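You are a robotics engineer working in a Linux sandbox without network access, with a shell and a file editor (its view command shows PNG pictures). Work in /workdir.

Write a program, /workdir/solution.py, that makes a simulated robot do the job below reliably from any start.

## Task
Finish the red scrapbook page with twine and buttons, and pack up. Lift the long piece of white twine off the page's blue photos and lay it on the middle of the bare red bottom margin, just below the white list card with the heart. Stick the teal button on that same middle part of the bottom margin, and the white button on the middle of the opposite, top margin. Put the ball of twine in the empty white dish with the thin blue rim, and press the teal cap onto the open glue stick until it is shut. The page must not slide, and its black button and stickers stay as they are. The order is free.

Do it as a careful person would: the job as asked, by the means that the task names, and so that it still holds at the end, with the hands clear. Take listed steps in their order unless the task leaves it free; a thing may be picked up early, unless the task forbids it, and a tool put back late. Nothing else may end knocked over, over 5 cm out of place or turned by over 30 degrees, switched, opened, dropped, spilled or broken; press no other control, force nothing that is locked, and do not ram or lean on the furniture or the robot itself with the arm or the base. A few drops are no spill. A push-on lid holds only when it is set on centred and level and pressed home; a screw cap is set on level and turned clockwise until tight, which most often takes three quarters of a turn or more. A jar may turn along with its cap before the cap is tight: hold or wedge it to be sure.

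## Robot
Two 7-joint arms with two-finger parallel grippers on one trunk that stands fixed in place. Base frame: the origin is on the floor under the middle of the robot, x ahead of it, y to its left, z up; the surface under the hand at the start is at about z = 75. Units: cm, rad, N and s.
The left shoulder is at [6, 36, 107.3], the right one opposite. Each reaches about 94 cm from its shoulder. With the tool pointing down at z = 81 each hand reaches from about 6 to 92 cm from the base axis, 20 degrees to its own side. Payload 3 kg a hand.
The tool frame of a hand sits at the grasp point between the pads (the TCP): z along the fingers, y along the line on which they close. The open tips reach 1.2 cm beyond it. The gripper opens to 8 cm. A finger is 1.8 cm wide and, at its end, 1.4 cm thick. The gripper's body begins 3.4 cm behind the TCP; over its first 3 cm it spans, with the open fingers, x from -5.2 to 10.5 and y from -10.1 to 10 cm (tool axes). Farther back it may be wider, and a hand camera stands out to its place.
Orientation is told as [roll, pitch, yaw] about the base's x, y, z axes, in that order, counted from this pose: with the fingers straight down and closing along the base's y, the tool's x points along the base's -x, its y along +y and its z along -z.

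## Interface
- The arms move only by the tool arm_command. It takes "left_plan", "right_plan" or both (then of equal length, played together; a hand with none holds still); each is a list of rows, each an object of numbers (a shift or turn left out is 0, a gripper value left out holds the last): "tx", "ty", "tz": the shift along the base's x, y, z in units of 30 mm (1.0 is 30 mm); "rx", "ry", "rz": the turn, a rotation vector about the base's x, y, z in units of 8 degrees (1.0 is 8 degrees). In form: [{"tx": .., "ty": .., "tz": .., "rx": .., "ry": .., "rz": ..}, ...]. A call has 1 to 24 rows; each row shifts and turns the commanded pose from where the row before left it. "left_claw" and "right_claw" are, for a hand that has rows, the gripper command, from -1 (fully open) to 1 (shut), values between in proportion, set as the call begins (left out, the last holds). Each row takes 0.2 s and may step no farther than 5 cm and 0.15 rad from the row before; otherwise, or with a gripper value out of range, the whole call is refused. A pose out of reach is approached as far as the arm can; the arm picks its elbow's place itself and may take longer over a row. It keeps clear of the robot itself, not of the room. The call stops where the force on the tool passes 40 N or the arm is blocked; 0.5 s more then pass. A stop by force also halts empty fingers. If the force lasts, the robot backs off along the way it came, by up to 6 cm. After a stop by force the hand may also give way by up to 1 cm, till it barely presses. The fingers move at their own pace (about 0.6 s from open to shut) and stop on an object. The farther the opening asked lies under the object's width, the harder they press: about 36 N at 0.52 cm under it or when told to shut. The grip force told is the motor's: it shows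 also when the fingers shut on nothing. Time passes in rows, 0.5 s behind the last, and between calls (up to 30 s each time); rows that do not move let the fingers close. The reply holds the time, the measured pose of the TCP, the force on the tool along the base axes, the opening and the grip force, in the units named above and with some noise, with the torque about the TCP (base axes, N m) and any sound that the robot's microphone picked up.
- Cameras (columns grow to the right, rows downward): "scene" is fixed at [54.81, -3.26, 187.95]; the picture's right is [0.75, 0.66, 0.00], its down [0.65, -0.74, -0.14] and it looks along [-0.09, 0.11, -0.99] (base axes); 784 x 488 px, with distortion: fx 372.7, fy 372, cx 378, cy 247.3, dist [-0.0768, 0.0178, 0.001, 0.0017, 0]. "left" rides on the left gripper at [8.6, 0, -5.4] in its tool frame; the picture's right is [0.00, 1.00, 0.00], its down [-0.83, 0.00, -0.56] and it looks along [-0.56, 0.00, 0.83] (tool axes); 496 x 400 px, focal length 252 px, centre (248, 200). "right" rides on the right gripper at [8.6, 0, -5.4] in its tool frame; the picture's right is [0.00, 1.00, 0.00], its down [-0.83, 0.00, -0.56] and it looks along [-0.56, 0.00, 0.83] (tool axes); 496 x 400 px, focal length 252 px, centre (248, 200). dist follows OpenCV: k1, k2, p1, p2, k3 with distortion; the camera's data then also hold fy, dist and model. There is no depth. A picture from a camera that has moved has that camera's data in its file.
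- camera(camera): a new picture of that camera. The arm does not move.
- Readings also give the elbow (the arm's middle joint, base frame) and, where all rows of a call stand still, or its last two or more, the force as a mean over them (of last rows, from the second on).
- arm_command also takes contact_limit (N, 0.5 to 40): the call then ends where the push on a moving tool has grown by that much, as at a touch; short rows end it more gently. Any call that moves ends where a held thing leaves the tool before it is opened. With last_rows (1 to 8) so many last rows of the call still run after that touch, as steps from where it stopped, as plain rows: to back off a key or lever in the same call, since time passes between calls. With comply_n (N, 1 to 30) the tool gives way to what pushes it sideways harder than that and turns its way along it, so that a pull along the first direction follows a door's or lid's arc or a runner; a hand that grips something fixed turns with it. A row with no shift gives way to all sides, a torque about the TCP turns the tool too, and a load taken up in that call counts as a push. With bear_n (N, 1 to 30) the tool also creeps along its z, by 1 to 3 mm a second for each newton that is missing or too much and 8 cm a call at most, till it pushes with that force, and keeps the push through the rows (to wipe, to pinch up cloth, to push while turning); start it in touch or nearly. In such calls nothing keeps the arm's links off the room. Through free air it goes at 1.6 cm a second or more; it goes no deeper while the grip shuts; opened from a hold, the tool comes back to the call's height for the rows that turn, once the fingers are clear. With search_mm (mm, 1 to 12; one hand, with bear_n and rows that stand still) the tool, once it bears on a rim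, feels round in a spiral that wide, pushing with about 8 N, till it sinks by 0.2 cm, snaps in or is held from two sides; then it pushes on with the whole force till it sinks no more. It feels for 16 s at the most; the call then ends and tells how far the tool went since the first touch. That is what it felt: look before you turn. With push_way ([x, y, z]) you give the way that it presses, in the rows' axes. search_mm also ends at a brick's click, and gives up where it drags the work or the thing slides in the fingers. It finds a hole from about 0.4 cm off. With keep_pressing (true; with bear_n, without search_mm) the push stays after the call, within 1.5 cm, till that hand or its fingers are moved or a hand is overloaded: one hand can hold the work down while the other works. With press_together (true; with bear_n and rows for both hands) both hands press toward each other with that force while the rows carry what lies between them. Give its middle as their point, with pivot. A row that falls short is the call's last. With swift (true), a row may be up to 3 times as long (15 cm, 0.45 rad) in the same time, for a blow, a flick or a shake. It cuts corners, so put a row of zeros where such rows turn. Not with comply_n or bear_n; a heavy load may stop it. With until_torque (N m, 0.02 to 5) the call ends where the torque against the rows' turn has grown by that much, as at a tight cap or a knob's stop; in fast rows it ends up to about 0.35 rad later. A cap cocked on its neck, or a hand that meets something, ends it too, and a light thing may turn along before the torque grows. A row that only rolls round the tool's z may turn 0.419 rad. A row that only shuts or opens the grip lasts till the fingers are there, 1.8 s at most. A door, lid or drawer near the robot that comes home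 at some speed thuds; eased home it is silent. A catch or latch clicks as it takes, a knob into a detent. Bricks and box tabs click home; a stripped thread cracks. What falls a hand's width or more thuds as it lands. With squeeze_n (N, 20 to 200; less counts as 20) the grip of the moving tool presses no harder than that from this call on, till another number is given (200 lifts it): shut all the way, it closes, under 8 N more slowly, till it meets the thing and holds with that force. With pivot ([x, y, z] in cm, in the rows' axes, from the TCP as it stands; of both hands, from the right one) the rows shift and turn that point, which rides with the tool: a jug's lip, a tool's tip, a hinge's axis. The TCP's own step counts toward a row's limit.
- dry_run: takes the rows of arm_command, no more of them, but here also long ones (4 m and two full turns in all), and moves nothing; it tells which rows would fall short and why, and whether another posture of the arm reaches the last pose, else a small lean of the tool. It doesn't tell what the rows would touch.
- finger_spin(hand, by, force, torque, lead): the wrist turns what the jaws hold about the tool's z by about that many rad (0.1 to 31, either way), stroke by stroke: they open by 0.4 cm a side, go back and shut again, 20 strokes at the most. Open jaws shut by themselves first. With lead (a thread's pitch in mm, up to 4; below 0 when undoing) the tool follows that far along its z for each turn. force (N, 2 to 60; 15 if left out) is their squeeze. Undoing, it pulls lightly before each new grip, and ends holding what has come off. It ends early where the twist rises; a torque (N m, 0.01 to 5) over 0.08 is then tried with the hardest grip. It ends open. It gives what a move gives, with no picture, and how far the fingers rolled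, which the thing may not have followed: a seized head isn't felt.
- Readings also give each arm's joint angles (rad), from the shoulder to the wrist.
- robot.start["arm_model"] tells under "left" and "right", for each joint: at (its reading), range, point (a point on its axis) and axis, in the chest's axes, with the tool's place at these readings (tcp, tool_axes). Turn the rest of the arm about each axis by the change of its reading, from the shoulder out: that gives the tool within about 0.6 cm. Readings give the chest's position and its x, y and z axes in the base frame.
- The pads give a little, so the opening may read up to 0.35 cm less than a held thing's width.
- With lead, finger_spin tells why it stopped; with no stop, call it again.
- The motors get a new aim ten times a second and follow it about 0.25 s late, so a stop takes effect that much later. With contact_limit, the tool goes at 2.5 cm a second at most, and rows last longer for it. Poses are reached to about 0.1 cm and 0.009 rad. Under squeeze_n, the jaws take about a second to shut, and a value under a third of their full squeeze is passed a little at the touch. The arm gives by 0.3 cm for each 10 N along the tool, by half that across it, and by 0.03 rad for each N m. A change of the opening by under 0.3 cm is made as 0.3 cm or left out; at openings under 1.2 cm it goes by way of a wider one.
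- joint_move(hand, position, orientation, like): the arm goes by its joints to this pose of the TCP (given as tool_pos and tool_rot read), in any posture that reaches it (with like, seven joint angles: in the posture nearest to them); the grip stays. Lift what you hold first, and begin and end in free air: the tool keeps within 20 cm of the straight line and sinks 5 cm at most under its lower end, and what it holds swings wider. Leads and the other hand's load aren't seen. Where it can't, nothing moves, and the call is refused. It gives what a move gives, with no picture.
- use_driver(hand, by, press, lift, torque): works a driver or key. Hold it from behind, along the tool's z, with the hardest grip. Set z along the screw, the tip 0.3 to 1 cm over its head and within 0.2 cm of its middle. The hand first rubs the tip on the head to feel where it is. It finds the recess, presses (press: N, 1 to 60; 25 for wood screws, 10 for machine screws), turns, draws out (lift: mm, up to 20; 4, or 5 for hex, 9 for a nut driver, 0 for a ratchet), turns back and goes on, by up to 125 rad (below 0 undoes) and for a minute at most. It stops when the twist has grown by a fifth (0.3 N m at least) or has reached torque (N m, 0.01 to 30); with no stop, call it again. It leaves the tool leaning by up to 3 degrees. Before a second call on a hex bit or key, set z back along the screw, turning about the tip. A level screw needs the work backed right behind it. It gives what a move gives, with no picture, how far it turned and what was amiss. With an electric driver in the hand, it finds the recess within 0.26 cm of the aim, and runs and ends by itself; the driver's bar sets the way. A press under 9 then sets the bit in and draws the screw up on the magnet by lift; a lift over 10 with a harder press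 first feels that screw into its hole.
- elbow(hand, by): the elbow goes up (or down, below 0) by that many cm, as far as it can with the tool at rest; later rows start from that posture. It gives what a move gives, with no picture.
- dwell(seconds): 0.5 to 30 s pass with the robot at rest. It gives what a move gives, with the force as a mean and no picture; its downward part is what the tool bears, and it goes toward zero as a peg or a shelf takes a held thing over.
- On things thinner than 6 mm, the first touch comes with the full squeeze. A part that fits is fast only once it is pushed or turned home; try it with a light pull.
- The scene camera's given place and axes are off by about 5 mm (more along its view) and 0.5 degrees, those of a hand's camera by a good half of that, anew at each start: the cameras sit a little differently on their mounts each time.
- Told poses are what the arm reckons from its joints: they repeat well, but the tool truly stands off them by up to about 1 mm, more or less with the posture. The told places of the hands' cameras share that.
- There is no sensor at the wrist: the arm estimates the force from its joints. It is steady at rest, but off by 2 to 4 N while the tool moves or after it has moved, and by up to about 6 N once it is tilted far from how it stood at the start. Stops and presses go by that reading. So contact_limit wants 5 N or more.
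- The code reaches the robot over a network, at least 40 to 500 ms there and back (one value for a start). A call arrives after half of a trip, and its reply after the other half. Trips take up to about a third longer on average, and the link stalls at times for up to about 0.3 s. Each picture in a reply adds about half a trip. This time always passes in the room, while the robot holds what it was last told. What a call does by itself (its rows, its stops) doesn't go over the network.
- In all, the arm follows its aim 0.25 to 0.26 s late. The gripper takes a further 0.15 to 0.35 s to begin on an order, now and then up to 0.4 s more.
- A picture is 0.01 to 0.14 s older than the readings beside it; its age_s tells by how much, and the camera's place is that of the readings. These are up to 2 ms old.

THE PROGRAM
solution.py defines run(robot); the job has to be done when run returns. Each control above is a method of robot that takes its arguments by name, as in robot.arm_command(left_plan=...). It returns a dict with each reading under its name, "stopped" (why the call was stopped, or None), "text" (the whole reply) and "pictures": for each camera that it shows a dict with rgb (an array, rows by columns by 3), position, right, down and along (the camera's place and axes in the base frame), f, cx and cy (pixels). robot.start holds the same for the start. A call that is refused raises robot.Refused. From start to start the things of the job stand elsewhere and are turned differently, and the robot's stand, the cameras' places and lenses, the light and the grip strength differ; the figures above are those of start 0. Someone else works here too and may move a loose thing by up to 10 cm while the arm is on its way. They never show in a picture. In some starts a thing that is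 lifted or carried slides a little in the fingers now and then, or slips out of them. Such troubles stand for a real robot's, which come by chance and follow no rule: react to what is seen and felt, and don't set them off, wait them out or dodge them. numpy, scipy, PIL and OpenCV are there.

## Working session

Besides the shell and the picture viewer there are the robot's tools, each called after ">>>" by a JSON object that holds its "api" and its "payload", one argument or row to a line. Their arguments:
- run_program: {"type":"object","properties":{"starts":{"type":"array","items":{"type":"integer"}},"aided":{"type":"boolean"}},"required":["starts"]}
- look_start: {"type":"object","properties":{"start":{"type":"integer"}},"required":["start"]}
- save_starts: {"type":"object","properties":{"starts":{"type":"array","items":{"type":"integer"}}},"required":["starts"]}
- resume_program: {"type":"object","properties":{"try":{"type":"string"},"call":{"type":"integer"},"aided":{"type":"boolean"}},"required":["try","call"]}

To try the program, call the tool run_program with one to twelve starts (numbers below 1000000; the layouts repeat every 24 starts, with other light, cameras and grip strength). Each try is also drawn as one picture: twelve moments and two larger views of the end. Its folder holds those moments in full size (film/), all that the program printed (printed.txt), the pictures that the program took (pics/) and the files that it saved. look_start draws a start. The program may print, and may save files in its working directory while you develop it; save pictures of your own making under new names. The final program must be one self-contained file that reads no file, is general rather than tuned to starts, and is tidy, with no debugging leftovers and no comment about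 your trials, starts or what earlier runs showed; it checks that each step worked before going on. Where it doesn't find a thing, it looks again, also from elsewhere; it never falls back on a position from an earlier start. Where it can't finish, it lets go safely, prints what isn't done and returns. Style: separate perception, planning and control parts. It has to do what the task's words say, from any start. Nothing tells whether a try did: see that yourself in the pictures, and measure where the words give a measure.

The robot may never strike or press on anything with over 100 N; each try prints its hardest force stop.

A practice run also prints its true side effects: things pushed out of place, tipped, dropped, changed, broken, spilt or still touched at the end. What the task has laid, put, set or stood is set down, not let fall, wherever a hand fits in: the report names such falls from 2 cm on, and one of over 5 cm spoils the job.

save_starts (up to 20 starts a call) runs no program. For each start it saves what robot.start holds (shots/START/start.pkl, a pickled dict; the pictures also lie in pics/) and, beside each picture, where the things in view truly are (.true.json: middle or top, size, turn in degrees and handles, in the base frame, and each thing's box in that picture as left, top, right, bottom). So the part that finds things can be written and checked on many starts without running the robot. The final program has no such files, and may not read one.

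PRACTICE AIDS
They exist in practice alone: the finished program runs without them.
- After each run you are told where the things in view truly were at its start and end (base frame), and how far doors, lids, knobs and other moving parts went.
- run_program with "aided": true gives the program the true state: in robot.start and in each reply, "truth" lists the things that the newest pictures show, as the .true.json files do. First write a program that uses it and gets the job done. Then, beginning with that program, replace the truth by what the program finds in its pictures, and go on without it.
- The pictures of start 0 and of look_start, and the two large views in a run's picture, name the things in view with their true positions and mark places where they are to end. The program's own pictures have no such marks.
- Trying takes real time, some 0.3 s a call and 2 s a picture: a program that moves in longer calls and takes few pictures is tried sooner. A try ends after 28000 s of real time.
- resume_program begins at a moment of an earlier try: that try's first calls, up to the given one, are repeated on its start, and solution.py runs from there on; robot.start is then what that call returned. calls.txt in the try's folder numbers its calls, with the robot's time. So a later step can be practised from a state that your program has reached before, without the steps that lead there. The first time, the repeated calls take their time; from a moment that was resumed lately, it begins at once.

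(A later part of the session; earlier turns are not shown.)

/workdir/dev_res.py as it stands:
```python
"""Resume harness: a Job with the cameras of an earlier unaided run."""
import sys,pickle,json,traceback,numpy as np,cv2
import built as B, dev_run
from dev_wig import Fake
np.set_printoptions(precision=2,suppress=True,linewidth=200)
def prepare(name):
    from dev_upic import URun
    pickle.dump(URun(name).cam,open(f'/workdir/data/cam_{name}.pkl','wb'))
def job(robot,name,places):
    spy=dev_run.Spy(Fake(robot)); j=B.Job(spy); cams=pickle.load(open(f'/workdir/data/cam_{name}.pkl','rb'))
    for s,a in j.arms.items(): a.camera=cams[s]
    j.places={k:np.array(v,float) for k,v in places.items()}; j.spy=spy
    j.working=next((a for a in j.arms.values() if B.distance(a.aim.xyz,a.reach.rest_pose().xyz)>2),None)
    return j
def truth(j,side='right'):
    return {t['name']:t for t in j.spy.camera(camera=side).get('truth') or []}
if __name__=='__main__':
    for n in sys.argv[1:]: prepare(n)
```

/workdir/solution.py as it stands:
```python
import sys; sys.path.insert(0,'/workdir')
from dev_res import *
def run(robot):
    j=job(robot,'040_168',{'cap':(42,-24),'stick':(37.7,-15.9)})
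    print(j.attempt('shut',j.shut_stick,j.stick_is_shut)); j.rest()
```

```bash
cd /workdir && cat src/1_see.py
```

```text
# ======================================================================================
# Perception: cameras
# ======================================================================================

class HandCamera:
    """What is known of a hand's camera: its seat on the hand and its colour cast."""

    SEAT = np.array([8.6, 0.0, -5.36])
    SEAT_AXES = np.array([[0.0, 1.0, 0.0], [-0.8268, 0.0, -0.5625], [-0.5625, 0.0, 0.8268]])
    # Points of a pad (tool axes, y from its inner face) that make its outline in a picture.
    PAD_INSIDE, PAD_TIP, PAD_HEEL = (-0.17, -0.14, 1.03), (0.6, 0.6, 1.21), (-0.96, 0.6, -0.45)

    def __init__(self, offset):
        self.offset = offset        # of the told place from where the arm's readings put it
        self.slip = np.zeros(3)     # true seat less told seat, in the camera's axes
        self.white = np.full(3, 160.0, np.float32)

    def calibrate(self, pictures):
        """Takes white from the table and the true seat from where the open pads show."""
        stack = np.array([p["rgb"] for p in pictures], np.float32)
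        pixels = stack[:, :240:3, ::3].reshape(-1, 3)
        brightest = pixels.max(axis=1)
        table = (np.ptp(pixels, axis=1) < 0.3 * brightest) & (brightest > 50) & (brightest < 245)
        if table.any():
            self.white = np.median(pixels[table], axis=0)
        backlit = stack.mean(axis=-1).max(axis=0)

        def outline(slip):
            self.slip = slip
            view = View(pictures[0], self, OPEN)
            marks = []
            for sign in (-1, 1):
                local = [(x, sign * (y + OPEN / 2), z)
                         for x, y, z in (self.PAD_INSIDE, self.PAD_TIP, self.PAD_HEEL)]
                inside, tip, heel = view.project(view.from_tool(local))
                marks += [inside[0], tip[1], heel[1]]
            return np.array(marks)

        told = outline(np.zeros(3))
        seen = np.r_[self._pad_edges(backlit, *told[:3], 1), self._pad_edges(backlit, *told[3:], -1)]
        fit = least_squares(lambda slip: np.r_[(outline(slip) - seen) / 0.5, slip / 0.3],
                            np.zeros(3), loss="soft_l1")
        trusted = np.abs(fit.fun[:6]).max() < 6
        self.slip = fit.x if trusted else np.zeros(3)
        return trusted

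    @staticmethod
    def _pad_edges(grey, inside, tip, heel, inward):
        """The innermost column and the first and last row of a dark pad near those given."""
        zoom = 4
        left, top = int(inside - 20 * inward) - 45, int(tip) - 28
        window = cv2.resize(grey[top:int(heel) + 28, left:left + 90], None, fx=zoom, fy=zoom,
                            interpolation=cv2.INTER_CUBIC)
        dark = (window < np.percentile(window, (10, 75)).mean()).astype(np.uint8)
        _, labels, stats, _ = cv2.connectedComponentsWithStats(
            cv2.morphologyEx(dark, cv2.MORPH_OPEN, np.ones((9, 9))))
        if len(stats) < 2:
            return np.zeros(3)
        pad = labels == 1 + stats[1:, cv2.CC_STAT_AREA].argmax()
        columns = np.flatnonzero(pad.any(axis=0))
        edge = columns[-1] if inward > 0 else columns[0]
        strip = np.take(pad, edge - inward * np.arange(14 * zoom, 19 * zoom), axis=1, mode="clip")
        first = np.median(strip.argmax(axis=0))
        last = len(pad) - np.median(strip[::-1].argmax(axis=0))
        return np.array([edge + (inward > 0), first, last]) / zoom + (left, top, top) - 0.5


class View:
    """A picture of a hand's camera, with the geometry to measure in it."""

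    def __init__(self, picture, camera, opening):
        told = np.array(picture["position"], float) - camera.offset
        self.axes = np.array([picture[name] for name in ("right", "down", "along")], float)
        self.origin = told + camera.slip @ self.axes
        self.focal = picture["f"]
        self.centre = np.array([picture["cx"], picture["cy"]]) - 0.5
        self.tool = self.axes.T @ camera.SEAT_AXES
        self.tcp = told - self.tool @ camera.SEAT
        self.colour = np.asarray(picture["rgb"], np.float32) / camera.white
        self.clear = np.ones(self.colour.shape[:2], np.uint8)      # 0 where fingers hide the room
        for sign in (-1, 1):
            pad = list(itertools.product((-1.0, 1.0), (-0.05, 1.55), (-0.6, 1.3)))
            root = list(itertools.product((-1.3, 1.3), (0.0, 3.0), (-3.4,)))
            self.hide(self.from_tool((np.array(pad + root) + (0, opening / 2, 0)) * (1, sign, 1)))

    def from_tool(self, points):
        return self.tcp + np.asarray(points, float) @ self.tool.T

    def project(self, points):
        local = (np.asarray(points, float) - self.origin) @ self.axes.T
        return self.focal * local[..., :2] / np.maximum(local[..., 2:], 0.5) + self.centre

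    def on_plane(self, pixel, height):
        """Where the ray through a pixel meets the level plane at that height."""
        ray = np.append((np.asarray(pixel) - self.centre) / self.focal, 1.0) @ self.axes
        return (self.origin + ray * (height - self.origin[2]) / min(ray[2], -0.05))[:2]

    def scale_at(self, point):
        """Pixels to the cm at a point."""
        return self.focal / max((point - self.origin) @ self.axes[2], 0.5)

    def frames(self, points):
        """Whether all these points lie within the picture."""
        pixels = self.project(points)
        return bool(((pixels > 3) & (pixels < np.array(self.clear.shape[::-1]) - 4)).all())

    def hide(self, points):
        """Marks what lies behind the convex body with these corners as unseen."""
        hull = cv2.convexHull(np.round(self.project(points)).astype(np.int32))
        cv2.fillConvexPoly(self.clear, hull, 0)
        cv2.polylines(self.clear, [hull], True, 0, 3)


class Chart:
    """What a view shows of a level plane, redrawn to scale from straight above."""

    def __init__(self, view, middle, half, height, scale, axes=np.eye(2)):
        self.middle, self.scale, self.axes = np.asarray(middle, float), scale, axes
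        self.mid_cell = np.round(np.broadcast_to(half, 2) * scale).astype(int)
        cells = np.moveaxis(np.indices(2 * self.mid_cell + 1), 0, -1)
        self.places = self.place(cells)
        pixels = np.clip(view.project(at(self.places, height)), -9, 9999).astype(np.float32)
        self.colour = cv2.remap(view.colour, pixels, None, cv2.INTER_LINEAR,
                                borderMode=cv2.BORDER_REPLICATE)
        self.seen = cv2.remap(view.clear, pixels, None, cv2.INTER_NEAREST).astype(np.float32)
        self.light = np.log(np.maximum(self.colour.mean(axis=-1), 0) + 0.03)

    def place(self, cell):
        return self.middle + (np.asarray(cell) - self.mid_cell) / self.scale @ self.axes

    def cell(self, xy):
        return (np.asarray(xy) - self.middle) @ self.axes.T * self.scale + self.mid_cell

    def blur(self, image, sigma):
        return soften(image, sigma * self.scale)

    def shifted(self, image, offset):
        """In each cell, the image's value that far (in the chart's axes) from the cell."""
        matrix = np.float32([[1, 0, -offset[1] * self.scale], [0, 1, -offset[0] * self.scale]])
        return cv2.warpAffine(image, matrix, image.shape[::-1])

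    def ring_mean(self, image, inner, outer):
        """In each cell, the mean over what is seen of the ring round it."""
        reach = int(np.ceil(outer * self.scale))
        radius = np.hypot(*np.ogrid[-reach:reach + 1, -reach:reach + 1]) / self.scale
        ring = ((radius >= inner) & (radius <= outer)).astype(np.float32)
        total, count = (cv2.filter2D(part, -1, ring / ring.sum(), borderType=cv2.BORDER_CONSTANT)
                        for part in (image.astype(np.float32) * self.seen, self.seen))
        return total / np.maximum(count, 0.05)

    def rim(self, image, bright, dark, step, least_seen, worst=-1):
        """In each cell, how much of the way round it the image falls by `step` between two radii."""
        image = self.blur(image, 0.05)
        votes = count = 0
        for way in compass(32):
            seen = self.shifted(self.seen, way * bright) * self.shifted(self.seen, way * dark)
            fall = self.shifted(image, way * bright) - self.shifted(image, way * dark)
            votes, count = votes + seen * np.clip(fall / step, worst, 1), count + seen
        return votes / np.maximum(count, 32 * least_seen)

    def centre_of(self, image, cell, reach):
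        """The middle, finer than a cell, of the image's peak within reach of a cell."""
        near = distance(self.places, self.place(cell)) <= reach
        weight = np.maximum(image[near] - 0.5 * (image[near].max() + np.median(image[near])), 1e-9)
        return weight @ self.places[near] / weight.sum()

    def peaks(self, score, least, apart=2.0, most=4):
        """The cells of the highest separate peaks, with their scores."""
        score = score.copy()
        for _ in range(most):
            cell = np.unravel_index(score.argmax(), score.shape)
            if score[cell] < least:
                return
            yield cell, float(score[cell])
            score[distance(self.places, self.place(cell)) < apart] = 0


def sample(image, pixels):
    return cv2.remap(image, pixels.astype(np.float32), None, cv2.INTER_LINEAR)


def soften(image, sigma):
    return cv2.GaussianBlur(np.ascontiguousarray(image), (0, 0), sigma)


def ramp(value, none, full):
    """0 at `none`, 1 at `full` and beyond."""
    return np.clip((value - none) / (full - none), 0, 1)


def saturation(colour):
    return np.ptp(colour, axis=-1) / (colour.max(axis=-1) + 0.05)


def tealness(colour):
    """About 0 on grey and blue, 0.4 and more on teal, whatever the light."""
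    red, green, blue = np.moveaxis(colour, -1, 0)
    return (np.minimum(green, blue) - red - np.abs(green - blue)) / (green + 0.08)


def tanness(colour):
    """0 on grey, teal and red, about 0.1 on tan."""
    red, green, blue = np.moveaxis(colour, -1, 0)
    return np.maximum(np.minimum(red, green) - blue, 0) / (green + 0.08)


def redness(colour):
    red, green, blue = np.moveaxis(colour, -1, 0)
    return (red - np.maximum(green, blue) - np.abs(green - blue)) / (red + 0.08)


# ======================================================================================
# Perception: the loose things
# ======================================================================================

# The cap or a button may be seen upturned, and the cap also on its side, along an angle.
Sighting = namedtuple("Sighting", "xy score upturned angle", defaults=(False, None))


def find_ball(view, near, reach, foot):
    """The ball is a round, pale patch of fine grain, whichever way up it lies."""
    radius, height = SIZES["ball"]
    light = np.log(view.colour.mean(axis=-1) + 0.03)
    grain = soften(np.abs(soften(light, 0.8) - soften(light, 1.8)), 1.0)
    grain = np.log(grain / np.median(grain) + 1) * view.clear
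    tinted = ramp(saturation(soften(view.colour, 1.0)), 0.15, 0.25)

    def match(places):
        centres = at(places, foot + height / 2)
        sight = centres - view.origin
        right = np.cross(sight, view.axes[1])
        across = np.stack([right, np.cross(sight, right)], axis=1)
        across /= np.linalg.norm(across, axis=-1, keepdims=True)
        swell = 1 / np.sqrt(1 - np.minimum(radius ** 2 / (sight ** 2).sum(axis=-1), 0.5))
        spokes = swell[:, None, None] * (compass(32) @ across)
        *body, inner, outer = (view.project(centres[:, None] + ring * spokes)
                               for ring in (0.4 * radius, 0.7 * radius, radius, radius + 0.5))
        seen = sample(view.clear, inner) * sample(view.clear, outer)
        outline = seen * np.tanh((sample(grain, inner) - sample(grain, outer)) / 0.5)
        body = np.hstack([*body, inner])
        return (outline.sum(axis=1) / np.maximum(seen.sum(axis=1), 24)
                * ramp(np.percentile(sample(grain, body), 40, axis=1), 1.0, 1.35)
                * ramp(sample(tinted, body).mean(axis=1), 0.25, 0.12))

    places = square_grid(near, reach + 0.5, 0.5)
    places = square_grid(places[match(places).argmax()], 0.6, 0.06)
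    scores = match(places)
    weights = np.maximum(scores - 0.9 * scores.max(), 1e-9)
    return [Sighting(weights @ places / weights.sum(), scores.max())] if scores.max() > 0.7 else []


def find_dish(view, near, reach, least_seen=0.85, empty=True):
    """The dish shows a thin dark rim; while it is empty, round a plain white inside."""
    radius, height = SIZES["dish"]
    chart = Chart(view, near, reach + radius + 0.5, TABLE + height, 8)
    inward = chart.rim(chart.light, radius - 0.4, radius - 0.08, 0.1, least_seen, worst=0)
    outward = chart.rim(chart.light, radius + 0.25, radius - 0.08, 0.1, least_seen, worst=0)
    if empty:
        grain = np.abs(chart.light - chart.blur(chart.light, 0.4))
        score = ((inward + 0.3 * outward)
                 * ramp(chart.ring_mean(saturation(chart.colour), 0.0, radius - 0.5), 0.25, 0.15)
                 * ramp(chart.ring_mean(grain, 0.0, radius - 0.8), 0.07, 0.04)
                 * ramp(chart.ring_mean(chart.light, 0.0, radius - 0.5), -1.2, -0.8))
    else:
        score = 0.8 * (inward + outward)
    return [Sighting(chart.centre_of(score, cell, 0.6), min(value, 1.0))
            for cell, value in chart.peaks(score, 0.65)]


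def button_holes(chart, plain):
    """In each cell, how well four dark holes in a plain face of that radius match, from 0 to 1."""
    reach = int(plain * chart.scale)
    places = np.moveaxis(np.mgrid[-reach:reach + 1, -reach:reach + 1], 0, -1) / chart.scale
    face = (np.linalg.norm(places, axis=-1) <= plain).astype(np.float32)
    light = chart.light - chart.blur(chart.light, 0.6)
    mean = cv2.filter2D(light, -1, face / face.sum())
    spread = np.sqrt(np.maximum(cv2.filter2D(light ** 2, -1, face / face.sum()) - mean ** 2, 0))
    best = np.zeros_like(light)
    for turn in np.arange(6) * np.pi / 12:
        holes = 0.36 * heading(turn + np.arange(4) * np.pi / 2)
        model = -sum(np.exp(-0.5 * (distance(places, hole) / 0.13) ** 2) for hole in holes)
        model = (model - model[face > 0].mean()) * face
        model /= np.sqrt((model ** 2).sum() * face.sum())
        best = np.maximum(best, cv2.filter2D(light, -1, model.astype(np.float32)))
    return best / np.hypot(spread, 0.008) * cv2.erode(chart.seen, np.ones((reach, reach)))


def find_button(name, view, near, reach, foot=TABLE):
    """A button shows four holes in a round face of its colour; upturned, in a ring of tan adhesive."""
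    radius, height = SIZES[name]
    chart = Chart(view, near, reach + 2.5, foot + height - 0.05, 12)
    holes = button_holes(chart, 0.8)
    back = chart.rim(tanness(chart.colour), 0.76 * radius, 0.35 * radius, 0.05, least_seen=0.8)
    if name == "teal button":
        teal = tealness(chart.colour)
        back *= ramp(chart.ring_mean(teal, 0.0, 0.45 * radius), 0.1, 0.25)
        face = (chart.rim(teal, radius - 0.35, radius + 0.45, 0.1, least_seen=0.5)
                * ramp(chart.ring_mean(teal, 0.0, radius - 0.2), 0.1, 0.25))
    else:
        back *= ramp(chart.ring_mean(saturation(chart.colour), 0.0, 0.45 * radius), 0.2, 0.12)
        face = (chart.rim(chart.light, radius - 0.45, radius + 0.15, 0.05, least_seen=0.5)
                * ramp(chart.ring_mean(saturation(chart.colour), 0.0, radius - 0.3), 0.2, 0.12)
                * ramp(chart.ring_mean(np.abs(chart.light - chart.blur(chart.light, 0.15)), 0.75, 0.95),
                       0.06, 0.03))
    face *= ramp(holes, 0.2, 0.75)
    back = (0.75 * ramp(chart.blur(back, 0.1), 0.5, 0.9)
            * ramp(cv2.dilate(button_holes(chart, 0.6), np.ones((5, 5))), 0.3, 0.55))
    upturned = cv2.dilate(back, np.ones((9, 9))) > 0.45
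    return [Sighting(chart.centre_of(back, cell, 0.5), value, upturned=True) if upturned[cell]
            else Sighting(chart.centre_of(holes, cell, 0.3), value)
            for cell, value in chart.peaks(np.maximum(face, back), 0.45)
            if view.frames(cylinder(at(chart.place(cell), foot), radius, 0.0, height))]


Part = namedtuple("Part", "rims teal")


def stack(*parts):
    """The shape of upright cylinders (radius, low, high, whether teal) on the table, lowest first."""
    return [Part(cylinder(TABLE * UP, *sizes), teal) for *sizes, teal in parts]


CAP_SHAPE = stack((SIZES["cap"].radius, 0.0, SIZES["cap"].height, True))
STICK_SHAPE = stack((1.17, 5.85, 6.1, True), (0.92, 6.1, 7.3, True),        # its collar and neck
                    (0.82, 7.3, SIZES["stick"].height, False))              # its glue
SHUT_STICK_SHAPE = stack((SIZES["cap"].radius, CAP_SEAT - 0.3, CAP_SEAT + SIZES["cap"].height, True))


def fallen_cap_shape(angle):
    """The cap on its side, along that heading."""
    radius, height = SIZES["cap"]
    rims = cylinder(np.zeros(3), radius, -height / 2, height / 2)
    return [Part(Rotation.from_euler("yz", [np.pi / 2, angle]).apply(rims) + (TABLE + radius) * UP, True)]


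def fit_teal(view, shape, xy):
    """Moves a shape over the table from a place till its teal parts match the picture's.

    The score is how well (0 to 1) the drawn and the seen teal then overlap.
    """
    zoom = 4
    corners = view.project(at(xy, 0.0) + np.vstack([part.rims for part in shape]))
    scale = view.scale_at(at(xy, shape[0].rims[:, 2].max()))
    limit = np.array(view.clear.shape[::-1])
    low = np.clip(corners.min(axis=0) - 1.5 * scale, 0, limit).astype(int)
    high = np.clip(corners.max(axis=0) + 1.5 * scale, 0, limit).astype(int)
    if (high - low).min() < 8:
        return Sighting(xy, 0.0)
    window = np.s_[low[1]:high[1], low[0]:high[0]]
    clear, teal = view.clear[window], ramp(tealness(view.colour[window]), 0.07, 0.27)

    def drawn(place):
        canvas = np.zeros((high - low)[::-1] * zoom, np.uint8)
        for part in shape:
            points = (view.project(at(place, 0.0) + part.rims) - low + 0.5) * zoom - 0.5
            hull = cv2.convexHull(np.round(np.clip(points, -9999, 9999) * 16).astype(np.int32))
            cv2.fillConvexPoly(canvas, hull, 255 * part.teal, shift=4)
        return cv2.resize(canvas, tuple(high - low), interpolation=cv2.INTER_AREA) / np.float32(255)

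    for sigma in np.maximum(scale * np.repeat((0.4, 0.2, 0.1, 0.05), 2), 0.8):
        slopes = np.array([soften((drawn(xy + step) - drawn(xy - step)) * clear, sigma).ravel() / 0.1
                           for step in 0.05 * np.eye(2)])
        misfit = soften((teal - drawn(xy)) * clear, sigma).ravel()
        xy = xy + np.clip(np.linalg.solve(slopes @ slopes.T + np.eye(2), slopes @ misfit), -0.5, 0.5)
    if not view.frames(at(xy, 0.0) + shape[0].rims):
        return Sighting(xy, 0.0)
    model = drawn(xy)
    around = clear * cv2.dilate(model, np.ones((2 * int(0.5 * scale) + 1,) * 2))
    union = max((np.maximum(model, teal) * around).sum(), 0.5 * model.sum(), 1.0)
    return Sighting(xy, float((np.minimum(model, teal) * clear).sum() / union))


def teal_blobs(view, height, near, reach):
    """The places, at that height, of the teal blobs that may be a cap or a collar."""
    teal = (soften(tealness(view.colour), 0.8) > 0.22).astype(np.uint8) * view.clear
    _, _, stats, middles = cv2.connectedComponentsWithStats(teal)
    for area, middle in zip(stats[1:, cv2.CC_STAT_AREA], middles[1:]):
        xy = view.on_plane(middle, height)
        if distance(xy, near) < reach + 1 and 0.4 < area / view.scale_at(at(xy, height)) ** 2 < 30:
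            yield xy


def find_upright(shape, view, near, reach):
    """An upright thing on the table with teal parts of that shape."""
    heights = np.concatenate([part.rims[:, 2] for part in shape if part.teal])
    blobs = teal_blobs(view, (heights.min() + heights.max()) / 2, near, reach)
    return [fit for fit in (fit_teal(view, shape, xy) for xy in blobs) if fit.score > 0.55]


HOLLOW = 0.25


def hollowness(view, middle, way):
    """How much darker than its rim the cap's end is that lies that way from its middle.

    About 0 for its top, over HOLLOW for its mouth; None if that end does not show.
    """
    radius, height = SIZES["cap"]
    end = middle + way * height / 2
    spokes = radius * compass(32) @ null_space([way]).T
    rings = view.project(end + np.array([0.4 * spokes, 0.92 * spokes]))
    if (view.origin - end) @ way < 0.3 * distance(view.origin, end) or not sample(view.clear, rings).all():
        return None
    inside, rim = np.median(sample(view.colour[..., 1], rings), axis=1)
    return float(1 - inside / rim)


def find_cap(view, near, reach):
    """The cap as it stands or, where that matches clearly better, as it lies on its side."""
    middle = TABLE + SIZES["cap"].height / 2
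    for xy in teal_blobs(view, middle, near, reach):
        best = fit_teal(view, CAP_SHAPE, xy)
        best = best._replace(upturned=(hollowness(view, at(best.xy, middle), UP) or 0.0) > HOLLOW)
        if best.score < 0.85:
            fallen = max((fit_teal(view, fallen_cap_shape(angle), xy)._replace(angle=angle)
                          for angle in np.arange(16) * np.pi / 16), key=lambda fit: fit.score)
            best = fallen if fallen.score > max(best.score + 0.1, 0.78) else best
        if best.score > 0.55:
            yield best


def find_held_cap(view, foot):
    """The foot of the upright cap in the fingers, which is expected at that point, or None.

    The cap gleams, but it is always poor in red, so that colour rises across its outline.
    """
    radius, height = SIZES["cap"]
    red = soften(view.colour[..., 0], 0.7)
    rims = cylinder(foot, radius, 0.0, height - CAP_BEVEL)
    pixels = view.project(rims)
    loops = pixels.reshape(2, -1, 2)
    chords = (np.roll(loops, 1, axis=1) - np.roll(loops, -1, axis=1)).reshape(-1, 2)
    normals = chords[:, ::-1] * (1, -1) / np.linalg.norm(chords, axis=1, keepdims=True)
    normals *= np.sign((normals * (pixels - pixels.mean(axis=0))).sum(axis=1, keepdims=True))
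    outline = cv2.convexHull(pixels.astype(np.float32), returnPoints=False).ravel()
    outline = outline[sample(view.clear, (pixels + 3 * normals)[None, outline])[0] > 0]
    shift = np.zeros(3)
    for step in (0.06, 0.015):
        shifts = shift + step * np.mgrid[-10:11, -10:11, -10:11].reshape(3, -1).T
        edges = view.project(rims[outline] + shifts[:, None])
        outside, inside = sample(red, edges + normals[outline]), sample(red, edges - normals[outline])
        rises = np.maximum(outside - inside, 0)
        votes = rises / (rises + 0.15)
        best = (votes.mean(axis=1) - 0.1 * np.linalg.norm(shifts, axis=1)).argmax()
        shift = shifts[best]
    lower_rim = votes[best, outline < len(rims) // 2]
    return foot + shift if lower_rim.sum() > 4 else None


def find(name, view, near, reach, foot=TABLE):
    """All sightings of a loose thing within reach of a place, the best first."""
    if name == "ball":
        found = find_ball(view, near, reach, foot)
    elif name == "dish":
        found = find_dish(view, near, reach)
    elif name == "cap":
        found = find_cap(view, near, reach)
    elif name == "stick":
        found = find_upright(STICK_SHAPE, view, near, reach)
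    else:
        found = find_button(name, view, near, reach, foot)
    return sorted((s for s in found if distance(s.xy, near) <= reach), key=lambda s: -s.score)


def most_agreed(sightings):
    """The place that the sightings of several views support best, or None."""
    if not sightings:
        return None
    places = np.array([s.xy for s in sightings])
    weights = np.array([s.score for s in sightings]) ** 4
    support = (distance(places[:, None], places[None]) < 1.5) * weights
    best = support[support.sum(axis=1).argmax()]
    return best @ places / best.sum()
```

```bash
cd /workdir && cp ckpt_040.py solution.py && ls runs | tail -5 && ls runs/047* && cat runs/047*/log.txt | cut -c1-220 | head -150
```

```text
046_start152
046_start153
046_start156
046_start158
047_start168
calls.txt
film
film.png
log.txt
pics
printed.txt
solution.py
1 shut_stick/set_right/inspect/look_down_on/travel arm r8  t138.4 p[ 47.51 -22.13  86.65] F[-3.5  0.8 -0.5] w7.96 g0.0 q[ 0.1 -0.   1.3]
2 shut_stick/set_right/inspect/look_down_on/look cam r  {}
3 shut_stick/set_right/turn/room_near/locate_page/look_down_on/travel arm r22  t143.7 p[ 62.16   4.39 105.67] F[-1.6 -0.9 -0.6] w7.96 g0.2 q[ 0.4 -0.8  1.2]
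4 shut_stick/set_right/turn/room_near/locate_page/look_down_on/look cam r  {}
5 shut_stick/set_right/turn/room_near/locate_page/page_view/look_down_on/travel arm r24  t149.6 p[61.56  2.84 90.52] F[-1.9  1.1  0.5] w7.96 g0.1 q[0.2 0.3 1.5]
6 shut_stick/set_right/turn/room_near/locate_page/page_view/look_down_on/travel arm r5  t151.2 p[61.57  2.87 83.62] F[-2.4  1.4  0.8] w7.96 g0.0 q[0.2 0.4 1.3]
7 shut_stick/set_right/turn/room_near/locate_page/page_view/look_down_on/look cam r  {}
8 shut_stick/set_right/turn/mouth_of/look_down_on/travel arm r15  t155.1 p[ 48.28 -31.5   86.66] F[-2.2  1.   0.1] w7.96 g0.0 q[ 0.1 -0.2  1.2]
9 shut_stick/set_right/turn/mouth_of/look_down_on/look cam r  {}
10 shut_stick/set_right/turn/choose_transfer/grip arm r1 {'squeeze_n': 200, 'right_claw': -0.15} t156.8 p[ 48.29 -31.46  86.68] F[-1.7  0.3  0.6] w4.55 g0.1 q[ 0.1 -0.2  1.2]
11 shut_stick/set_right/turn/choose_transfer/travel arm r17  t160.9 p[ 40.15 -21.11  81.75] F[-1.8  1.6  0.2] w4.55 g0.1 q[0.1 0.9 1. ]
12 shut_stick/set_right/turn/choose_transfer/reaches dry r13  every row is in reach
13 shut_stick/set_right/turn/pick_up/descend arm r15 {'contact_limit': 8.0} t164.6 p[ 40.16 -21.05  76.67] F[-1.2  1.8  1.4] w4.55 g0.1 q[0.1 0.9 1. ]
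14 shut_stick/set_right/turn/pick_up/grip arm r1 {'squeeze_n': 25, 'right_claw': 1.0} t166.4 p[ 40.12 -21.07  76.7 ] F[-1.   0.6  1.3] w2.46 g22.7 q[0.1 0.9 0.9]
15 shut_stick/set_right/turn/pick_up/carry arm r9  t168.9 p[ 40.1  -21.07  81.27] F[-1.7  0.8  0.6] w2.46 g23.1 q[0.1 0.9 1. ]
16 shut_stick/set_right/turn/pick_up/carry arm r24  t174.3 p[44.64 10.87 81.14] F[-2.7  0.3 -1.7] w2.44 g22.8 q[ 0.3 -0.9  1.5]
17 shut_stick/set_right/turn/pick_up/carry arm r8  t176.6 p[42.06 19.98 81.22] F[-1.3 -0.4  0.5] w2.46 g22.3 q[ 0.3 -1.3  1.1]
18 shut_stick/set_right/turn/set_down/descend arm r9 {'contact_limit': 8.0} t179.0 p[42.05 19.94 78.68] F[-1.4 -0.3 -0.5] w2.46 g22.7 q[ 0.3 -1.4  1.1]
19 shut_stick/set_right/turn/set_down/lower_to_touch arm r24 {'contact_limit': 5.0} t184.4 p[42.03 19.98 77.01] F[-1.   1.  -0.1] w2.44 g22.2 q[ 0.3 -1.4  1.1]
20 shut_stick/set_right/turn/set_down/lower_to_touch arm r24 {'contact_limit': 5.0} t186.7 p[42.07 20.   76.69] F[-1.   0.9  1.5] w2.44 g23.1 q[ 0.3 -1.4  1.1] STOP stopped in row 8 (right hand): the force on the tool ch
21 shut_stick/set_right/turn/let_go/grip arm r1 {'squeeze_n': 200, 'right_claw': -0.15} t187.9 p[42.03 19.97 76.69] F[-2.1  1.   0. ] w4.55 g0.0 q[ 0.3 -1.4  1.1]
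22 shut_stick/set_right/turn/let_go/back_off arm r10  t190.5 p[42.02 19.99 81.64] F[-0.4  0.1 -0.4] w4.55 g0.1 q[ 0.3 -1.3  1.1]
23 shut_stick/set_right/inspect/look_down_on/arm_for/use/rest/go_to_rest/travel arm r24  t196.0 p[ 47.22 -40.32 104.31] F[-2.   0.6  0.5] w4.55 g0.0 q[-0.1 -0.2  1.1]
24 shut_stick/set_right/inspect/look_down_on/arm_for/use/rest/go_to_rest/travel arm r9  t198.4 p[ 37.96 -50.   108.17] F[-2.   0.1 -0.7] w4.55 g0.0 q[-0.2 -0.1  1.1]
25 shut_stick/set_right/inspect/look_down_on/travel arm l14  t201.8 p[47.34 17.69 86.72] F[ 2.2 -0.7 -0.9] w7.96 g0.1 q[ 0.2 -0.1  1.3]
26 shut_stick/set_right/inspect/look_down_on/look cam l  {}
27 shut_stick/set_right/turn/mouth_of/look_down_on/travel arm l16  t205.9 p[51.79 16.96 86.75] F[ 2.2 -1.2 -1.8] w7.96 g0.2 q[0.1 0.7 0.9]
28 shut_stick/set_right/turn/mouth_of/look_down_on/look cam l  {}
29 shut_stick/set_right/turn/choose_transfer/use/rest/go_to_rest/travel arm l15  t210.3 p[ 38.    49.96 108.31] F[ 1.5  0.  -1. ] w7.96 g0.1 q[-0.3 -0.2  1.2]
30 shut_stick/set_right/turn/choose_transfer/grip arm r1 {'squeeze_n': 200, 'right_claw': -0.15} t211.1 p[ 37.97 -50.01 108.17] F[-0.8 -0.2 -0.1] w4.55 g0.0 q[-0.2 -0.1  1.1]
31 shut_stick/set_right/turn/choose_transfer/travel arm r24  t216.6 p[41.7  19.96 81.73] F[-2.   0.9  0.9] w4.55 g0.0 q[0.4 0.5 1.2]
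32 shut_stick/set_right/turn/choose_transfer/travel arm r1  t217.4 p[41.71 19.95 81.75] F[-2.   0.4  0.9] w4.55 g0.0 q[0.4 0.5 1.2]
33 shut_stick/set_right/turn/choose_transfer/reaches dry r14  every row is in reach
34 shut_stick/set_right/turn/pick_up/descend arm r15 {'contact_limit': 8.0} t221.1 p[41.67 20.02 76.68] F[-1.4  1.6  0.5] w4.55 g0.0 q[0.4 0.5 1.2]
35 shut_stick/set_right/turn/pick_up/grip arm r1 {'squeeze_n': 25, 'right_claw': 1.0} t222.9 p[41.71 19.99 76.69] F[-2.   2.3  0.6] w2.44 g22.6 q[0.4 0.5 1.2]
36 shut_stick/set_right/turn/pick_up/carry arm r9  t225.3 p[41.75 20.02 81.4 ] F[-2.8  0.6 -1.6] w0.0 g0.1 q[0.4 0.5 1.2] STOP stopped in row 8 (right hand): the held thing left the tool; the commanded pose is now the me
37 withdraw/grip arm r1 {'squeeze_n': 200, 'right_claw': 0.75} t226.3 p[41.73 20.04 81.41] F[-3.   0.9 -1.4] w1.01 g0.1 q[0.4 0.5 1.2]
38 withdraw/back_off arm r15  t229.9 p[41.76 20.04 90.01] F[-2.7  0.5 -0.2] w1.01 g0.1 q[0.4 0.5 1.3]
39 rest/go_to_rest/travel arm r24  t235.3 p[ 38.   -50.   108.18] F[-1.7  0.6  0.8] w1.01 g0.0 q[-0.2 -0.1  1.1]
40 shut_stick/set_right/inspect/look_down_on/travel arm l14  t238.7 p[47.1  17.68 86.7 ] F[ 0.8 -0.3 -0.4] w7.96 g0.1 q[ 0.1 -0.   1.3]
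41 shut_stick/set_right/inspect/look_down_on/look cam l  {}
42 shut_stick/set_right/turn/approach/choose_transfer/grip arm l1 {'squeeze_n': 200, 'left_claw': -0.15} t240.2 p[47.11 17.69 86.72] F[ 0.7 -0.3 -0.4] w4.55 g0.0 q[ 0.1 -0.   1.3]
43 shut_stick/set_right/turn/approach/choose_transfer/travel arm l24  t247.3 p[43.05 19.29 90.01] F[ 0.6 -1.8  1.2] w4.55 g0.1 q[-1.7  1.2  2. ]
44 shut_stick/set_right/turn/approach/choose_transfer/travel arm l5  t248.1 p[43.11 19.4  90.03] F[ 0.6 -1.1  0.9] w4.55 g0.1 q[-1.7  1.2  2. ]
45 shut_stick/set_right/turn/approach/choose_transfer/rest/go_to_rest/travel arm l24  t253.6 p[ 37.96  49.94 108.35] F[ 2.  -0.4 -2.7] w4.55 g0.1 q[-2.4  0.6  1.3]
46 shut_stick/set_right/turn/approach/choose_transfer/rest/go_to_rest/travel arm l1  t254.4 p[ 37.97  49.93 108.35] F[ 2.1 -0.3 -2.7] w4.55 g0.0 q[-2.4  0.6  1.3]
47 shut_stick/set_right/turn/approach/choose_transfer/rest/go_to_rest joi l {'hand': 'left', 'position': [38.03, 49.99, 108.3], 'orientation': [0.0, 0.0, 0.0], 'like': [0.10489, 0.10699, 0.06894, 1.92824, -0.0082, 1.1063
48 shut_stick/set_right/turn/approach/choose_transfer/grip arm r1 {'squeeze_n': 200, 'right_claw': -0.15} t261.0 p[ 38.02 -49.97 108.17] F[-2.1  0.6  0.6] w4.62 g0.0 q[-0.2 -0.1  1.1]
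49 shut_stick/set_right/turn/approach/choose_transfer/travel arm r24  t266.5 p[43.05 19.37 83.07] F[-2.1  1.7  0.5] w4.62 g0.0 q[0.3 0.6 0.7]
50 shut_stick/set_right/turn/approach/choose_transfer/travel arm r2  t267.5 p[43.04 19.35 83.03] F[-2.7  0.9 -0.5] w4.62 g0.0 q[0.3 0.6 0.7]
51 shut_stick/set_right/turn/approach/choose_transfer/reaches dry r6  right hand would fall short: row 5, 6 (row 5: the arm would meet the other arm; short by 1.6 cm and 0.175 rad; another posture of the arm reaches the 
52 withdraw/grip arm r1 {'squeeze_n': 200, 'right_claw': -0.41} t268.8 p[43.04 19.34 83.03] F[-2.8  0.8 -0.5] w5.61 g0.1 q[0.3 0.6 0.7]
53 withdraw/back_off arm r12  t271.8 p[42.92 19.36 90.02] F[-1.4  0.1  0.8] w5.61 g0.0 q[0.2 0.6 0.8]
54 rest/go_to_rest/travel arm r24  t277.3 p[ 37.97 -50.02 108.28] F[-1.4  0.8 -1.1] w5.61 g0.0 q[-0.2 -0.1  1.1]
55 rest/go_to_rest/travel arm r1  t278.1 p[ 37.99 -50.02 108.28] F[-1.4  0.8 -1.1] w5.61 g0.2 q[-0.2 -0.1  1.1]
56 shut_stick/set_right/inspect/look_down_on/travel arm l14  t281.5 p[48.18 17.07 86.72] F[ 1.5 -0.1  0.6] w4.55 g0.0 q[ 0.4 -0.2  1.3]
57 shut_stick/set_right/inspect/look_down_on/grip arm l1 {'squeeze_n': 200, 'left_claw': -1.0} t282.7 p[48.18 17.08 86.73] F[ 1.4 -0.3  0.6] w7.96 g0.0 q[ 0.4 -0.2  1.3]
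58 shut_stick/set_right/inspect/look_down_on/look cam l  {}
59 shut_stick/set_right/turn/approach/choose_transfer/grip arm l1 {'squeeze_n': 200, 'left_claw': -0.15} t284.3 p[48.18 17.08 86.73] F[ 1.3 -0.2  0.5] w4.55 g0.0 q[ 0.4 -0.2  1.3]
60 shut_stick/set_right/turn/approach/choose_transfer/travel arm l24  t290.3 p[43.17 19.25 89.99] F[ 1.7 -1.3 -0.9] w4.55 g0.0 q[1.4 1.2 2. ]
61 shut_stick/set_right/turn/approach/choose_transfer/travel arm l5  t291.2 p[43.27 19.43 90.  ] F[ 2.1 -1.8 -0.7] w4.55 g0.0 q[1.4 1.2 2. ]
62 shut_stick/set_right/turn/approach/choose_transfer/rest/go_to_rest/travel arm l24  t296.6 p[ 37.93  50.   108.3 ] F[ 2.9 -0.2 -0.9] w4.55 g0.1 q[0.7 0.6 1.3]
63 shut_stick/set_right/turn/approach/choose_transfer/rest/go_to_rest/travel arm l1  t297.4 p[ 37.93  49.99 108.31] F[ 2.9 -0.3 -0.9] w4.55 g0.0 q[0.7 0.6 1.3]
64 shut_stick/set_right/turn/approach/choose_transfer/grip arm r1 {'squeeze_n': 200, 'right_claw': -0.15} t298.6 p[ 37.99 -50.01 108.28] F[-2.4 -0.1  0.1] w4.62 g0.0 q[-0.2 -0.1  1.1]
65 shut_stick/set_right/turn/approach/choose_transfer/travel arm r24  t304.0 p[42.94 19.44 83.07] F[-3.2  0.5  0.6] w4.62 g0.1 q[0.3 0.6 0.7]
66 shut_stick/set_right/turn/approach/choose_transfer/travel arm r2  t305.1 p[42.97 19.39 83.07] F[-3.   1.1 -0.1] w4.62 g0.0 q[0.3 0.6 0.7]
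67 shut_stick/set_right/turn/approach/choose_transfer/reaches dry r9  every row is in reach
68 shut_stick/set_right/turn/approach/look cam r  {}
69 shut_stick/set_right/turn/approach/travel arm r3  t306.6 p[43.01 19.36 82.93] F[-1.2  0.2  0.2] w4.62 g0.1 q[0.3 0.6 0.7]
70 shut_stick/set_right/turn/approach/look cam r  {}
71 shut_stick/set_right/turn/pick_up/descend arm r15 {'contact_limit': 8.0} t310.4 p[42.95 19.38 78.03] F[-0.9  0.6  1.8] w4.62 g0.0 q[0.2 0.6 0.6]
72 shut_stick/set_right/turn/pick_up/grip arm r1 {'squeeze_n': 25, 'right_claw': 1.0} t312.0 p[42.95 19.39 78.03] F[-1.2  0.6  1.7] w2.42 g23.2 q[0.2 0.6 0.6]
73 shut_stick/set_right/turn/pick_up/carry arm r7  t314.1 p[42.98 19.27 81.38] F[-1.   0.3  0.1] w2.42 g23.0 q[0.2 0.6 0.7]
74 shut_stick/set_right/turn/pick_up/carry arm r24  t319.6 p[37.03 20.02 81.48] F[-2.3  1.6  0.9] w2.42 g23.2 q[-0.3  0.8  1.7]
75 shut_stick/set_right/turn/pick_up/carry arm r2  t320.6 p[37.02 20.02 81.48] F[-1.9  1.7  1.5] w2.42 g23.6 q[-0.3  0.8  1.7]
76 shut_stick/set_right/turn/set_down/descend arm r6 {'contact_limit': 8.0} t322.4 p[36.98 20.03 80.01] F[-1.2  1.7  0.9] w2.42 g23.2 q[-0.3  0.8  1.6]
77 shut_stick/set_right/turn/set_down/lower_to_touch arm r24 {'contact_limit': 5.0} t327.8 p[36.94 20.04 78.32] F[-1.4  2.   1.3] w2.42 g23.1 q[-0.3  0.8  1.6]
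78 shut_stick/set_right/turn/set_down/lower_to_touch arm r24 {'contact_limit': 5.0} t333.2 p[36.96 20.04 76.65] F[-1.9  1.4  2.2] w2.42 g22.9 q[-0.3  0.8  1.6]
79 shut_stick/set_right/turn/set_down/lower_to_touch arm r10 {'contact_limit': 5.0} t334.6 p[36.98 20.05 76.64] F[-1.7  1.7  2.5] w2.42 g22.6 q[-0.2  0.8  1.6] STOP stopped in row 4 (right hand): the force on the tool ch
80 shut_stick/set_right/turn/let_go/grip arm r1 {'squeeze_n': 200, 'right_claw': -0.15} t335.6 p[36.97 20.05 76.63] F[-1.7  1.7  1.7] w4.62 g0.2 q[-0.2  0.8  1.6]
81 shut_stick/set_right/turn/let_go/back_off arm r10  t338.2 p[36.97 20.06 81.61] F[-3.4  1.6  1.5] w4.62 g0.1 q[-0.3  0.8  1.6]
82 shut_stick/set_right/inspect/look_down_on/arm_for/use/rest/go_to_rest/travel arm r24  t343.6 p[ 37.99 -50.09 108.29] F[-0.9  1.5  1.1] w4.62 g0.1 q[-0.7 -0.6  1.3]
83 shut_stick/set_right/inspect/look_down_on/arm_for/use/rest/go_to_rest/travel arm r1  t344.5 p[ 38.03 -50.08 108.28] F[-0.7  1.2  0.8] w4.62 g0.1 q[-0.7 -0.6  1.3]
84 shut_stick/set_right/inspect/look_down_on/travel arm l13  t347.7 p[42.12 17.38 86.78] F[ 1.7  0.2 -0.4] w4.55 g0.0 q[1.9 0.6 1.4]
85 shut_stick/set_right/inspect/look_down_on/grip arm l1 {'squeeze_n': 200, 'left_claw': -1.0} t348.9 p[42.12 17.39 86.79] F[ 1.7  0.  -0.2] w7.96 g0.1 q[1.9 0.6 1.4]
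86 shut_stick/set_right/inspect/look_down_on/look cam l  {}
87 shut_stick/set_right/turn/mouth_of/look_down_on/travel arm l13  t352.4 p[46.45 10.31 86.67] F[ 0.6 -0.7  0.8] w7.96 g0.1 q[2.  0.3 1. ]
88 shut_stick/set_right/turn/mouth_of/look_down_on/look cam l  {}
89 shut_stick/set_right/turn/choose_transfer/use/rest/go_to_rest/travel arm l20  t357.9 p[ 38.03  49.95 108.31] F[ 1.  -0.3 -2.3] w7.96 g0.0 q[0.7 0.5 1.3]
90 shut_stick/set_right/turn/choose_transfer/grip arm r1 {'squeeze_n': 200, 'right_claw': -0.15} t358.7 p[ 38.01 -50.06 108.29] F[-2.1  0.6 -0.6] w4.62 g0.0 q[-0.7 -0.6  1.3]
91 shut_stick/set_right/turn/choose_transfer/travel arm r24  t363.9 p[38.29 16.15 91.15] F[-1.3 -0.6  0.6] w4.62 g0.0 q[-0.5 -0.7  1.1]
92 shut_stick/set_right/turn/choose_transfer/rest/go_to_rest/travel arm r24  t369.3 p[ 38.01 -49.99 108.36] F[-1.4  0.8 -0.4] w4.62 g0.0 q[-0.7 -0.6  1.3]
93 shut_stick/set_right/turn/choose_transfer/rest/go_to_rest/travel arm r1  t370.1 p[ 38.03 -49.98 108.35] F[-1.2  0.8 -0.6] w4.62 g0.1 q[-0.7 -0.6  1.3]
94 shut_stick/set_right/turn/choose_transfer/grip arm r1 {'squeeze_n': 200, 'right_claw': -0.15} t370.9 p[ 38.03 -49.98 108.35] F[-1.2  0.7 -0.6] w4.62 g0.0 q[-0.7 -0.6  1.3]
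95 shut_stick/set_right/turn/choose_transfer/travel arm r24  t376.4 p[37.21 17.49 90.84] F[-1.4  0.3  0.4] w4.62 g0.0 q[-0.7  0.4  0.8]
96 shut_stick/set_right/turn/choose_transfer/travel arm r5  t378.0 p[34.46 20.61 81.5 ] F[-1.2  0.7 -0.6] w4.62 g0.0 q[-0.5  0.5  0.7]
97 shut_stick/set_right/turn/choose_transfer/reaches dry r10  every row is in reach
98 shut_stick/set_right/turn/pick_up/descend arm r15 {'contact_limit': 8.0} t381.7 p[34.52 20.63 76.47] F[-1.5  0.7 -0.9] w4.62 g0.1 q[-0.5  0.6  0.6]
99 shut_stick/set_right/turn/pick_up/grip arm r1 {'squeeze_n': 25, 'right_claw': 1.0} t383.3 p[34.52 20.63 76.48] F[-1.5  0.6 -0.7] w2.42 g23.9 q[-0.5  0.6  0.6]
100 shut_stick/set_right/turn/pick_up/carry arm r9  t385.8 p[34.55 20.59 81.16] F[-2.1  0.5 -1.6] w2.42 g23.9 q[-0.5  0.5  0.7]
101 shut_stick/set_right/turn/pick_up/carry arm r23  t391.0 p[32.   20.02 81.24] F[-2.1  1.4 -0.8] w2.42 g23.9 q[-0.6  0.7  0.7]
102 shut_stick/set_right/turn/set_down/descend arm r9 {'contact_limit': 8.0} t393.4 p[31.93 20.07 78.42] F[-1.9  1.   0.8] w2.42 g23.8 q[-0.6  0.7  0.7]
103 shut_stick/set_right/turn/set_down/lower_to_touch arm r24 {'contact_limit': 5.0} t398.8 p[31.97 20.03 76.74] F[-1.7  0.1  0.3] w2.42 g24.3 q[-0.6  0.7  0.7]
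104 shut_stick/set_right/turn/set_down/lower_to_touch arm r24 {'contact_limit': 5.0} t401.4 p[31.98 20.06 76.4 ] F[-1.8  0.3  1.1] w2.42 g23.4 q[-0.6  0.7  0.7] STOP stopped in row 10 (right hand): the force on the tool 
105 shut_stick/set_right/turn/let_go/grip arm r1 {'squeeze_n': 200, 'right_claw': -0.15} t402.6 p[31.97 20.07 76.39] F[-1.8  0.2  0.8] w4.62 g0.1 q[-0.6  0.7  0.7]
106 shut_stick/set_right/turn/let_go/back_off arm r10  t405.3 p[31.95 20.02 81.35] F[-2.2  0.   0.1] w4.62 g0.0 q[-0.6  0.6  0.7]
107 shut_stick/set_right/inspect/look_down_on/arm_for/use/rest/go_to_rest/travel arm r24  t411.7 p[ 38.04 -49.99 108.36] F[-3.   0.3  1.3] w4.62 g0.1 q[-0.6 -0.4  1.2]
108 shut_stick/set_right/inspect/look_down_on/arm_for/use/rest/go_to_rest/travel arm r2  t412.7 p[ 38.07 -49.98 108.36] F[-2.9  0.2  1.5] w4.62 g0.1 q[-0.6 -0.4  1.2]
109 shut_stick/set_right/inspect/look_down_on/travel arm l16  t416.6 p[36.84 17.02 86.7 ] F[ 0.9 -0.2 -0.9] w7.96 g0.0 q[1.8 0.6 1.4]
110 shut_stick/set_right/inspect/look_down_on/look cam l  {}
111 shut_stick/set_right/turn/mouth_of/look_down_on/travel arm l10  t419.4 p[44.73 13.98 86.64] F[ 0.3 -0.6 -0.2] w7.96 g0.1 q[2.  0.4 1.2]
112 shut_stick/set_right/turn/mouth_of/look_down_on/look cam l  {}
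113 shut_stick/set_right/turn/choose_transfer/grip arm l1 {'squeeze_n': 200, 'left_claw': -0.15} t421.6 p[44.71 13.98 86.69] F[ 0.3 -0.3 -0.2] w4.55 g0.0 q[2.  0.4 1.2]
114 shut_stick/set_right/turn/choose_transfer/travel arm l17  t425.6 p[31.79 19.86 81.78] F[ 1.5 -0.7  0.2] w4.55 g0.0 q[1.9 1.1 1.6]
115 shut_stick/set_right/turn/choose_transfer/reaches dry l8  every row is in reach
116 shut_stick/set_right/turn/pick_up/descend arm l15 {'contact_limit': 8.0} t429.4 p[31.74 19.82 76.75] F[3.6 0.2 0. ] w4.55 g0.1 q[2.1 1.2 1.6]
117 shut_stick/set_right/turn/pick_up/grip arm l1 {'squeeze_n': 25, 'left_claw': 1.0} t431.0 p[31.74 19.82 76.76] F[ 3.7  0.3 -0.1] w2.44 g23.4 q[2.1 1.2 1.6]
118 shut_stick/set_right/turn/pick_up/carry arm l9  t433.4 p[31.78 19.9  81.39] F[ 2.3 -0.7 -1.4] w2.44 g22.7 q[2.  1.1 1.6]
119 shut_stick/set_right/turn/pick_up/carry arm l22  t436.6 p[35.2  21.23 81.47] F[ 2.5  0.5 -1.6] w0.0 g17.0 q[1.7 1.6 1. ] STOP stopped in row 12 (left hand): the held thing left the tool; the commanded pose is now the
120 withdraw/grip arm l1 {'squeeze_n': 200, 'left_claw': 0.75} t437.8 p[35.21 21.2  81.47] F[ 2.4  0.3 -1.8] w0.99 g0.1 q[1.7 1.6 1. ]
121 withdraw/back_off arm l15  t441.4 p[35.16 21.26 90.1 ] F[ 2.5  0.7 -2.3] w0.99 g0.1 q[1.3 1.3 1.2]
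122 rest/go_to_rest/travel arm l16  t445.2 p[ 38.01  49.97 108.33] F[ 0.8  0.3 -0.6] w0.99 g0.0 q[0.6 0.4 1.2]
123 shut_stick/set_right/inspect/look_down_on/travel arm l13  t448.5 p[40.35 18.62 86.67] F[ 1.5 -1.   0.4] w0.99 g0.0 q[2.  0.4 1.3]
124 shut_stick/set_right/inspect/look_down_on/grip arm l1 {'squeeze_n': 200, 'left_claw': -1.0} t449.9 p[40.34 18.62 86.67] F[ 1.5 -1.1  0.5] w8.01 g0.1 q[2.  0.4 1.3]
125 shut_stick/set_right/inspect/look_down_on/look cam l  {}
126 shut_stick/inspect/look_down_on/travel arm l12  t453.1 p[ 45.66 -12.79  86.75] F[2.3 0.  0.1] w8.01 g0.1 q[2.4 0.7 1.8]
127 shut_stick/inspect/look_down_on/look cam l  {}
128 shut_stick/approach/choose_transfer/use/rest/go_to_rest/travel arm l22  t458.4 p[ 38.01  49.94 108.3 ] F[ 1.3  0.4 -1. ] w8.01 g0.0 q[0.6 0.4 1.2]
129 shut_stick/approach/choose_transfer/grip arm r1 {'squeeze_n': 200, 'right_claw': -0.15} t459.2 p[ 38.07 -49.98 108.36] F[-2.5  0.7  0.4] w4.62 g0.0 q[-0.6 -0.4  1.2]
130 shut_stick/approach/choose_transfer/travel arm r24  t464.6 p[33.35 19.67 82.96] F[-2.   0.5  0.5] w4.62 g0.1 q[-0.1  0.1  0.6]
131 shut_stick/approach/choose_transfer/travel arm r2  t465.6 p[33.37 19.63 82.95] F[-2.5  0.6  0.6] w4.62 g0.1 q[-0.1  0.1  0.6]
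132 shut_stick/approach/choose_transfer/reaches dry r5  every row is in reach
133 shut_stick/approach/look cam r  {}
134 shut_stick/approach/travel arm r3  t467.2 p[33.42 19.57 83.  ] F[-2.9  0.8  0.7] w4.62 g0.0 q[-0.1  0.1  0.6]
135 shut_stick/approach/look cam r  {}
136 shut_stick/pick_up/descend arm r15 {'contact_limit': 8.0} t471.0 p[33.41 19.6  78.13] F[-2.  -0.3  0.3] w4.62 g0.1 q[-0.1  0.1  0.6]
137 shut_stick/pick_up/grip arm r1 {'squeeze_n': 25, 'right_claw': 1.0} t472.6 p[33.41 19.61 78.14] F[-2.  -0.5  2.8] w2.42 g22.9 q[-0.1  0.1  0.6]
138 shut_stick/pick_up/carry arm r16  t476.4 p[33.38 19.55 87.3 ] F[-2.7  0.  -0.3] w2.42 g22.8 q[-0.1  0.   0.7]
139 shut_stick/pick_up/carry arm r21  t481.4 p[ 37.69 -15.82  87.43] F[-1.5  0.1 -0.1] w2.42 g22.7 q[-0.3 -0.1  0.4]
140 shut_stick/line_up_cap/look cam r  {}
141 shut_stick/line_up_cap/travel arm r3  t482.8 p[ 37.55 -15.86  87.74] F[-1.4  0.6  0.3] w2.42 g23.0 q[-0.3 -0.1  0.4]
142 shut_stick/line_up_cap/look cam r  {}
143 shut_stick/line_up_cap/travel arm r3  t484.2 p[ 37.54 -15.86  87.74] F[-1.9  0.9 -0.2] w2.42 g22.5 q[-0.3 -0.1  0.4]
144 shut_stick/line_up_cap/look cam r  {}
145 shut_stick/line_up_cap/travel arm r3  t485.6 p[ 37.63 -15.83  87.83] F[-2.1  0.6 -0.4] w2.42 g22.7 q[-0.3 -0.1  0.4]
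146 shut_stick/line_up_cap/look cam r  {}
147 shut_stick/slide_cap_on/lower_to_touch arm r24 {'contact_limit': 5.0} t491.3 p[ 37.68 -15.85  86.09] F[-1.1 -0.5  0.7] w2.42 g23.1 q[-0.3 -0.   0.4]
148 shut_stick/slide_cap_on/lower_to_touch arm r24 {'contact_limit': 5.0} t494.2 p[ 37.69 -15.76  85.61] F[-2.  -0.2  2. ] w2.42 g22.8 q[-0.3 -0.   0.4] STOP stopped in row 11 (right hand): the force on the tool changed 
149 shut_stick/slide_cap_on/back_off arm r3  t495.4 p[ 37.64 -15.77  85.98] F[-1.4 -0.2 -0.3] w2.42 g22.5 q[-0.3 -0.   0.4]
150 shut_stick/slide_cap_on arm r3  t496.6 p[ 37.58 -15.85  86.01] F[-0.9  1.1  0.5] w2.42 g23.2 q[-0.3 -0.   0.4]
```

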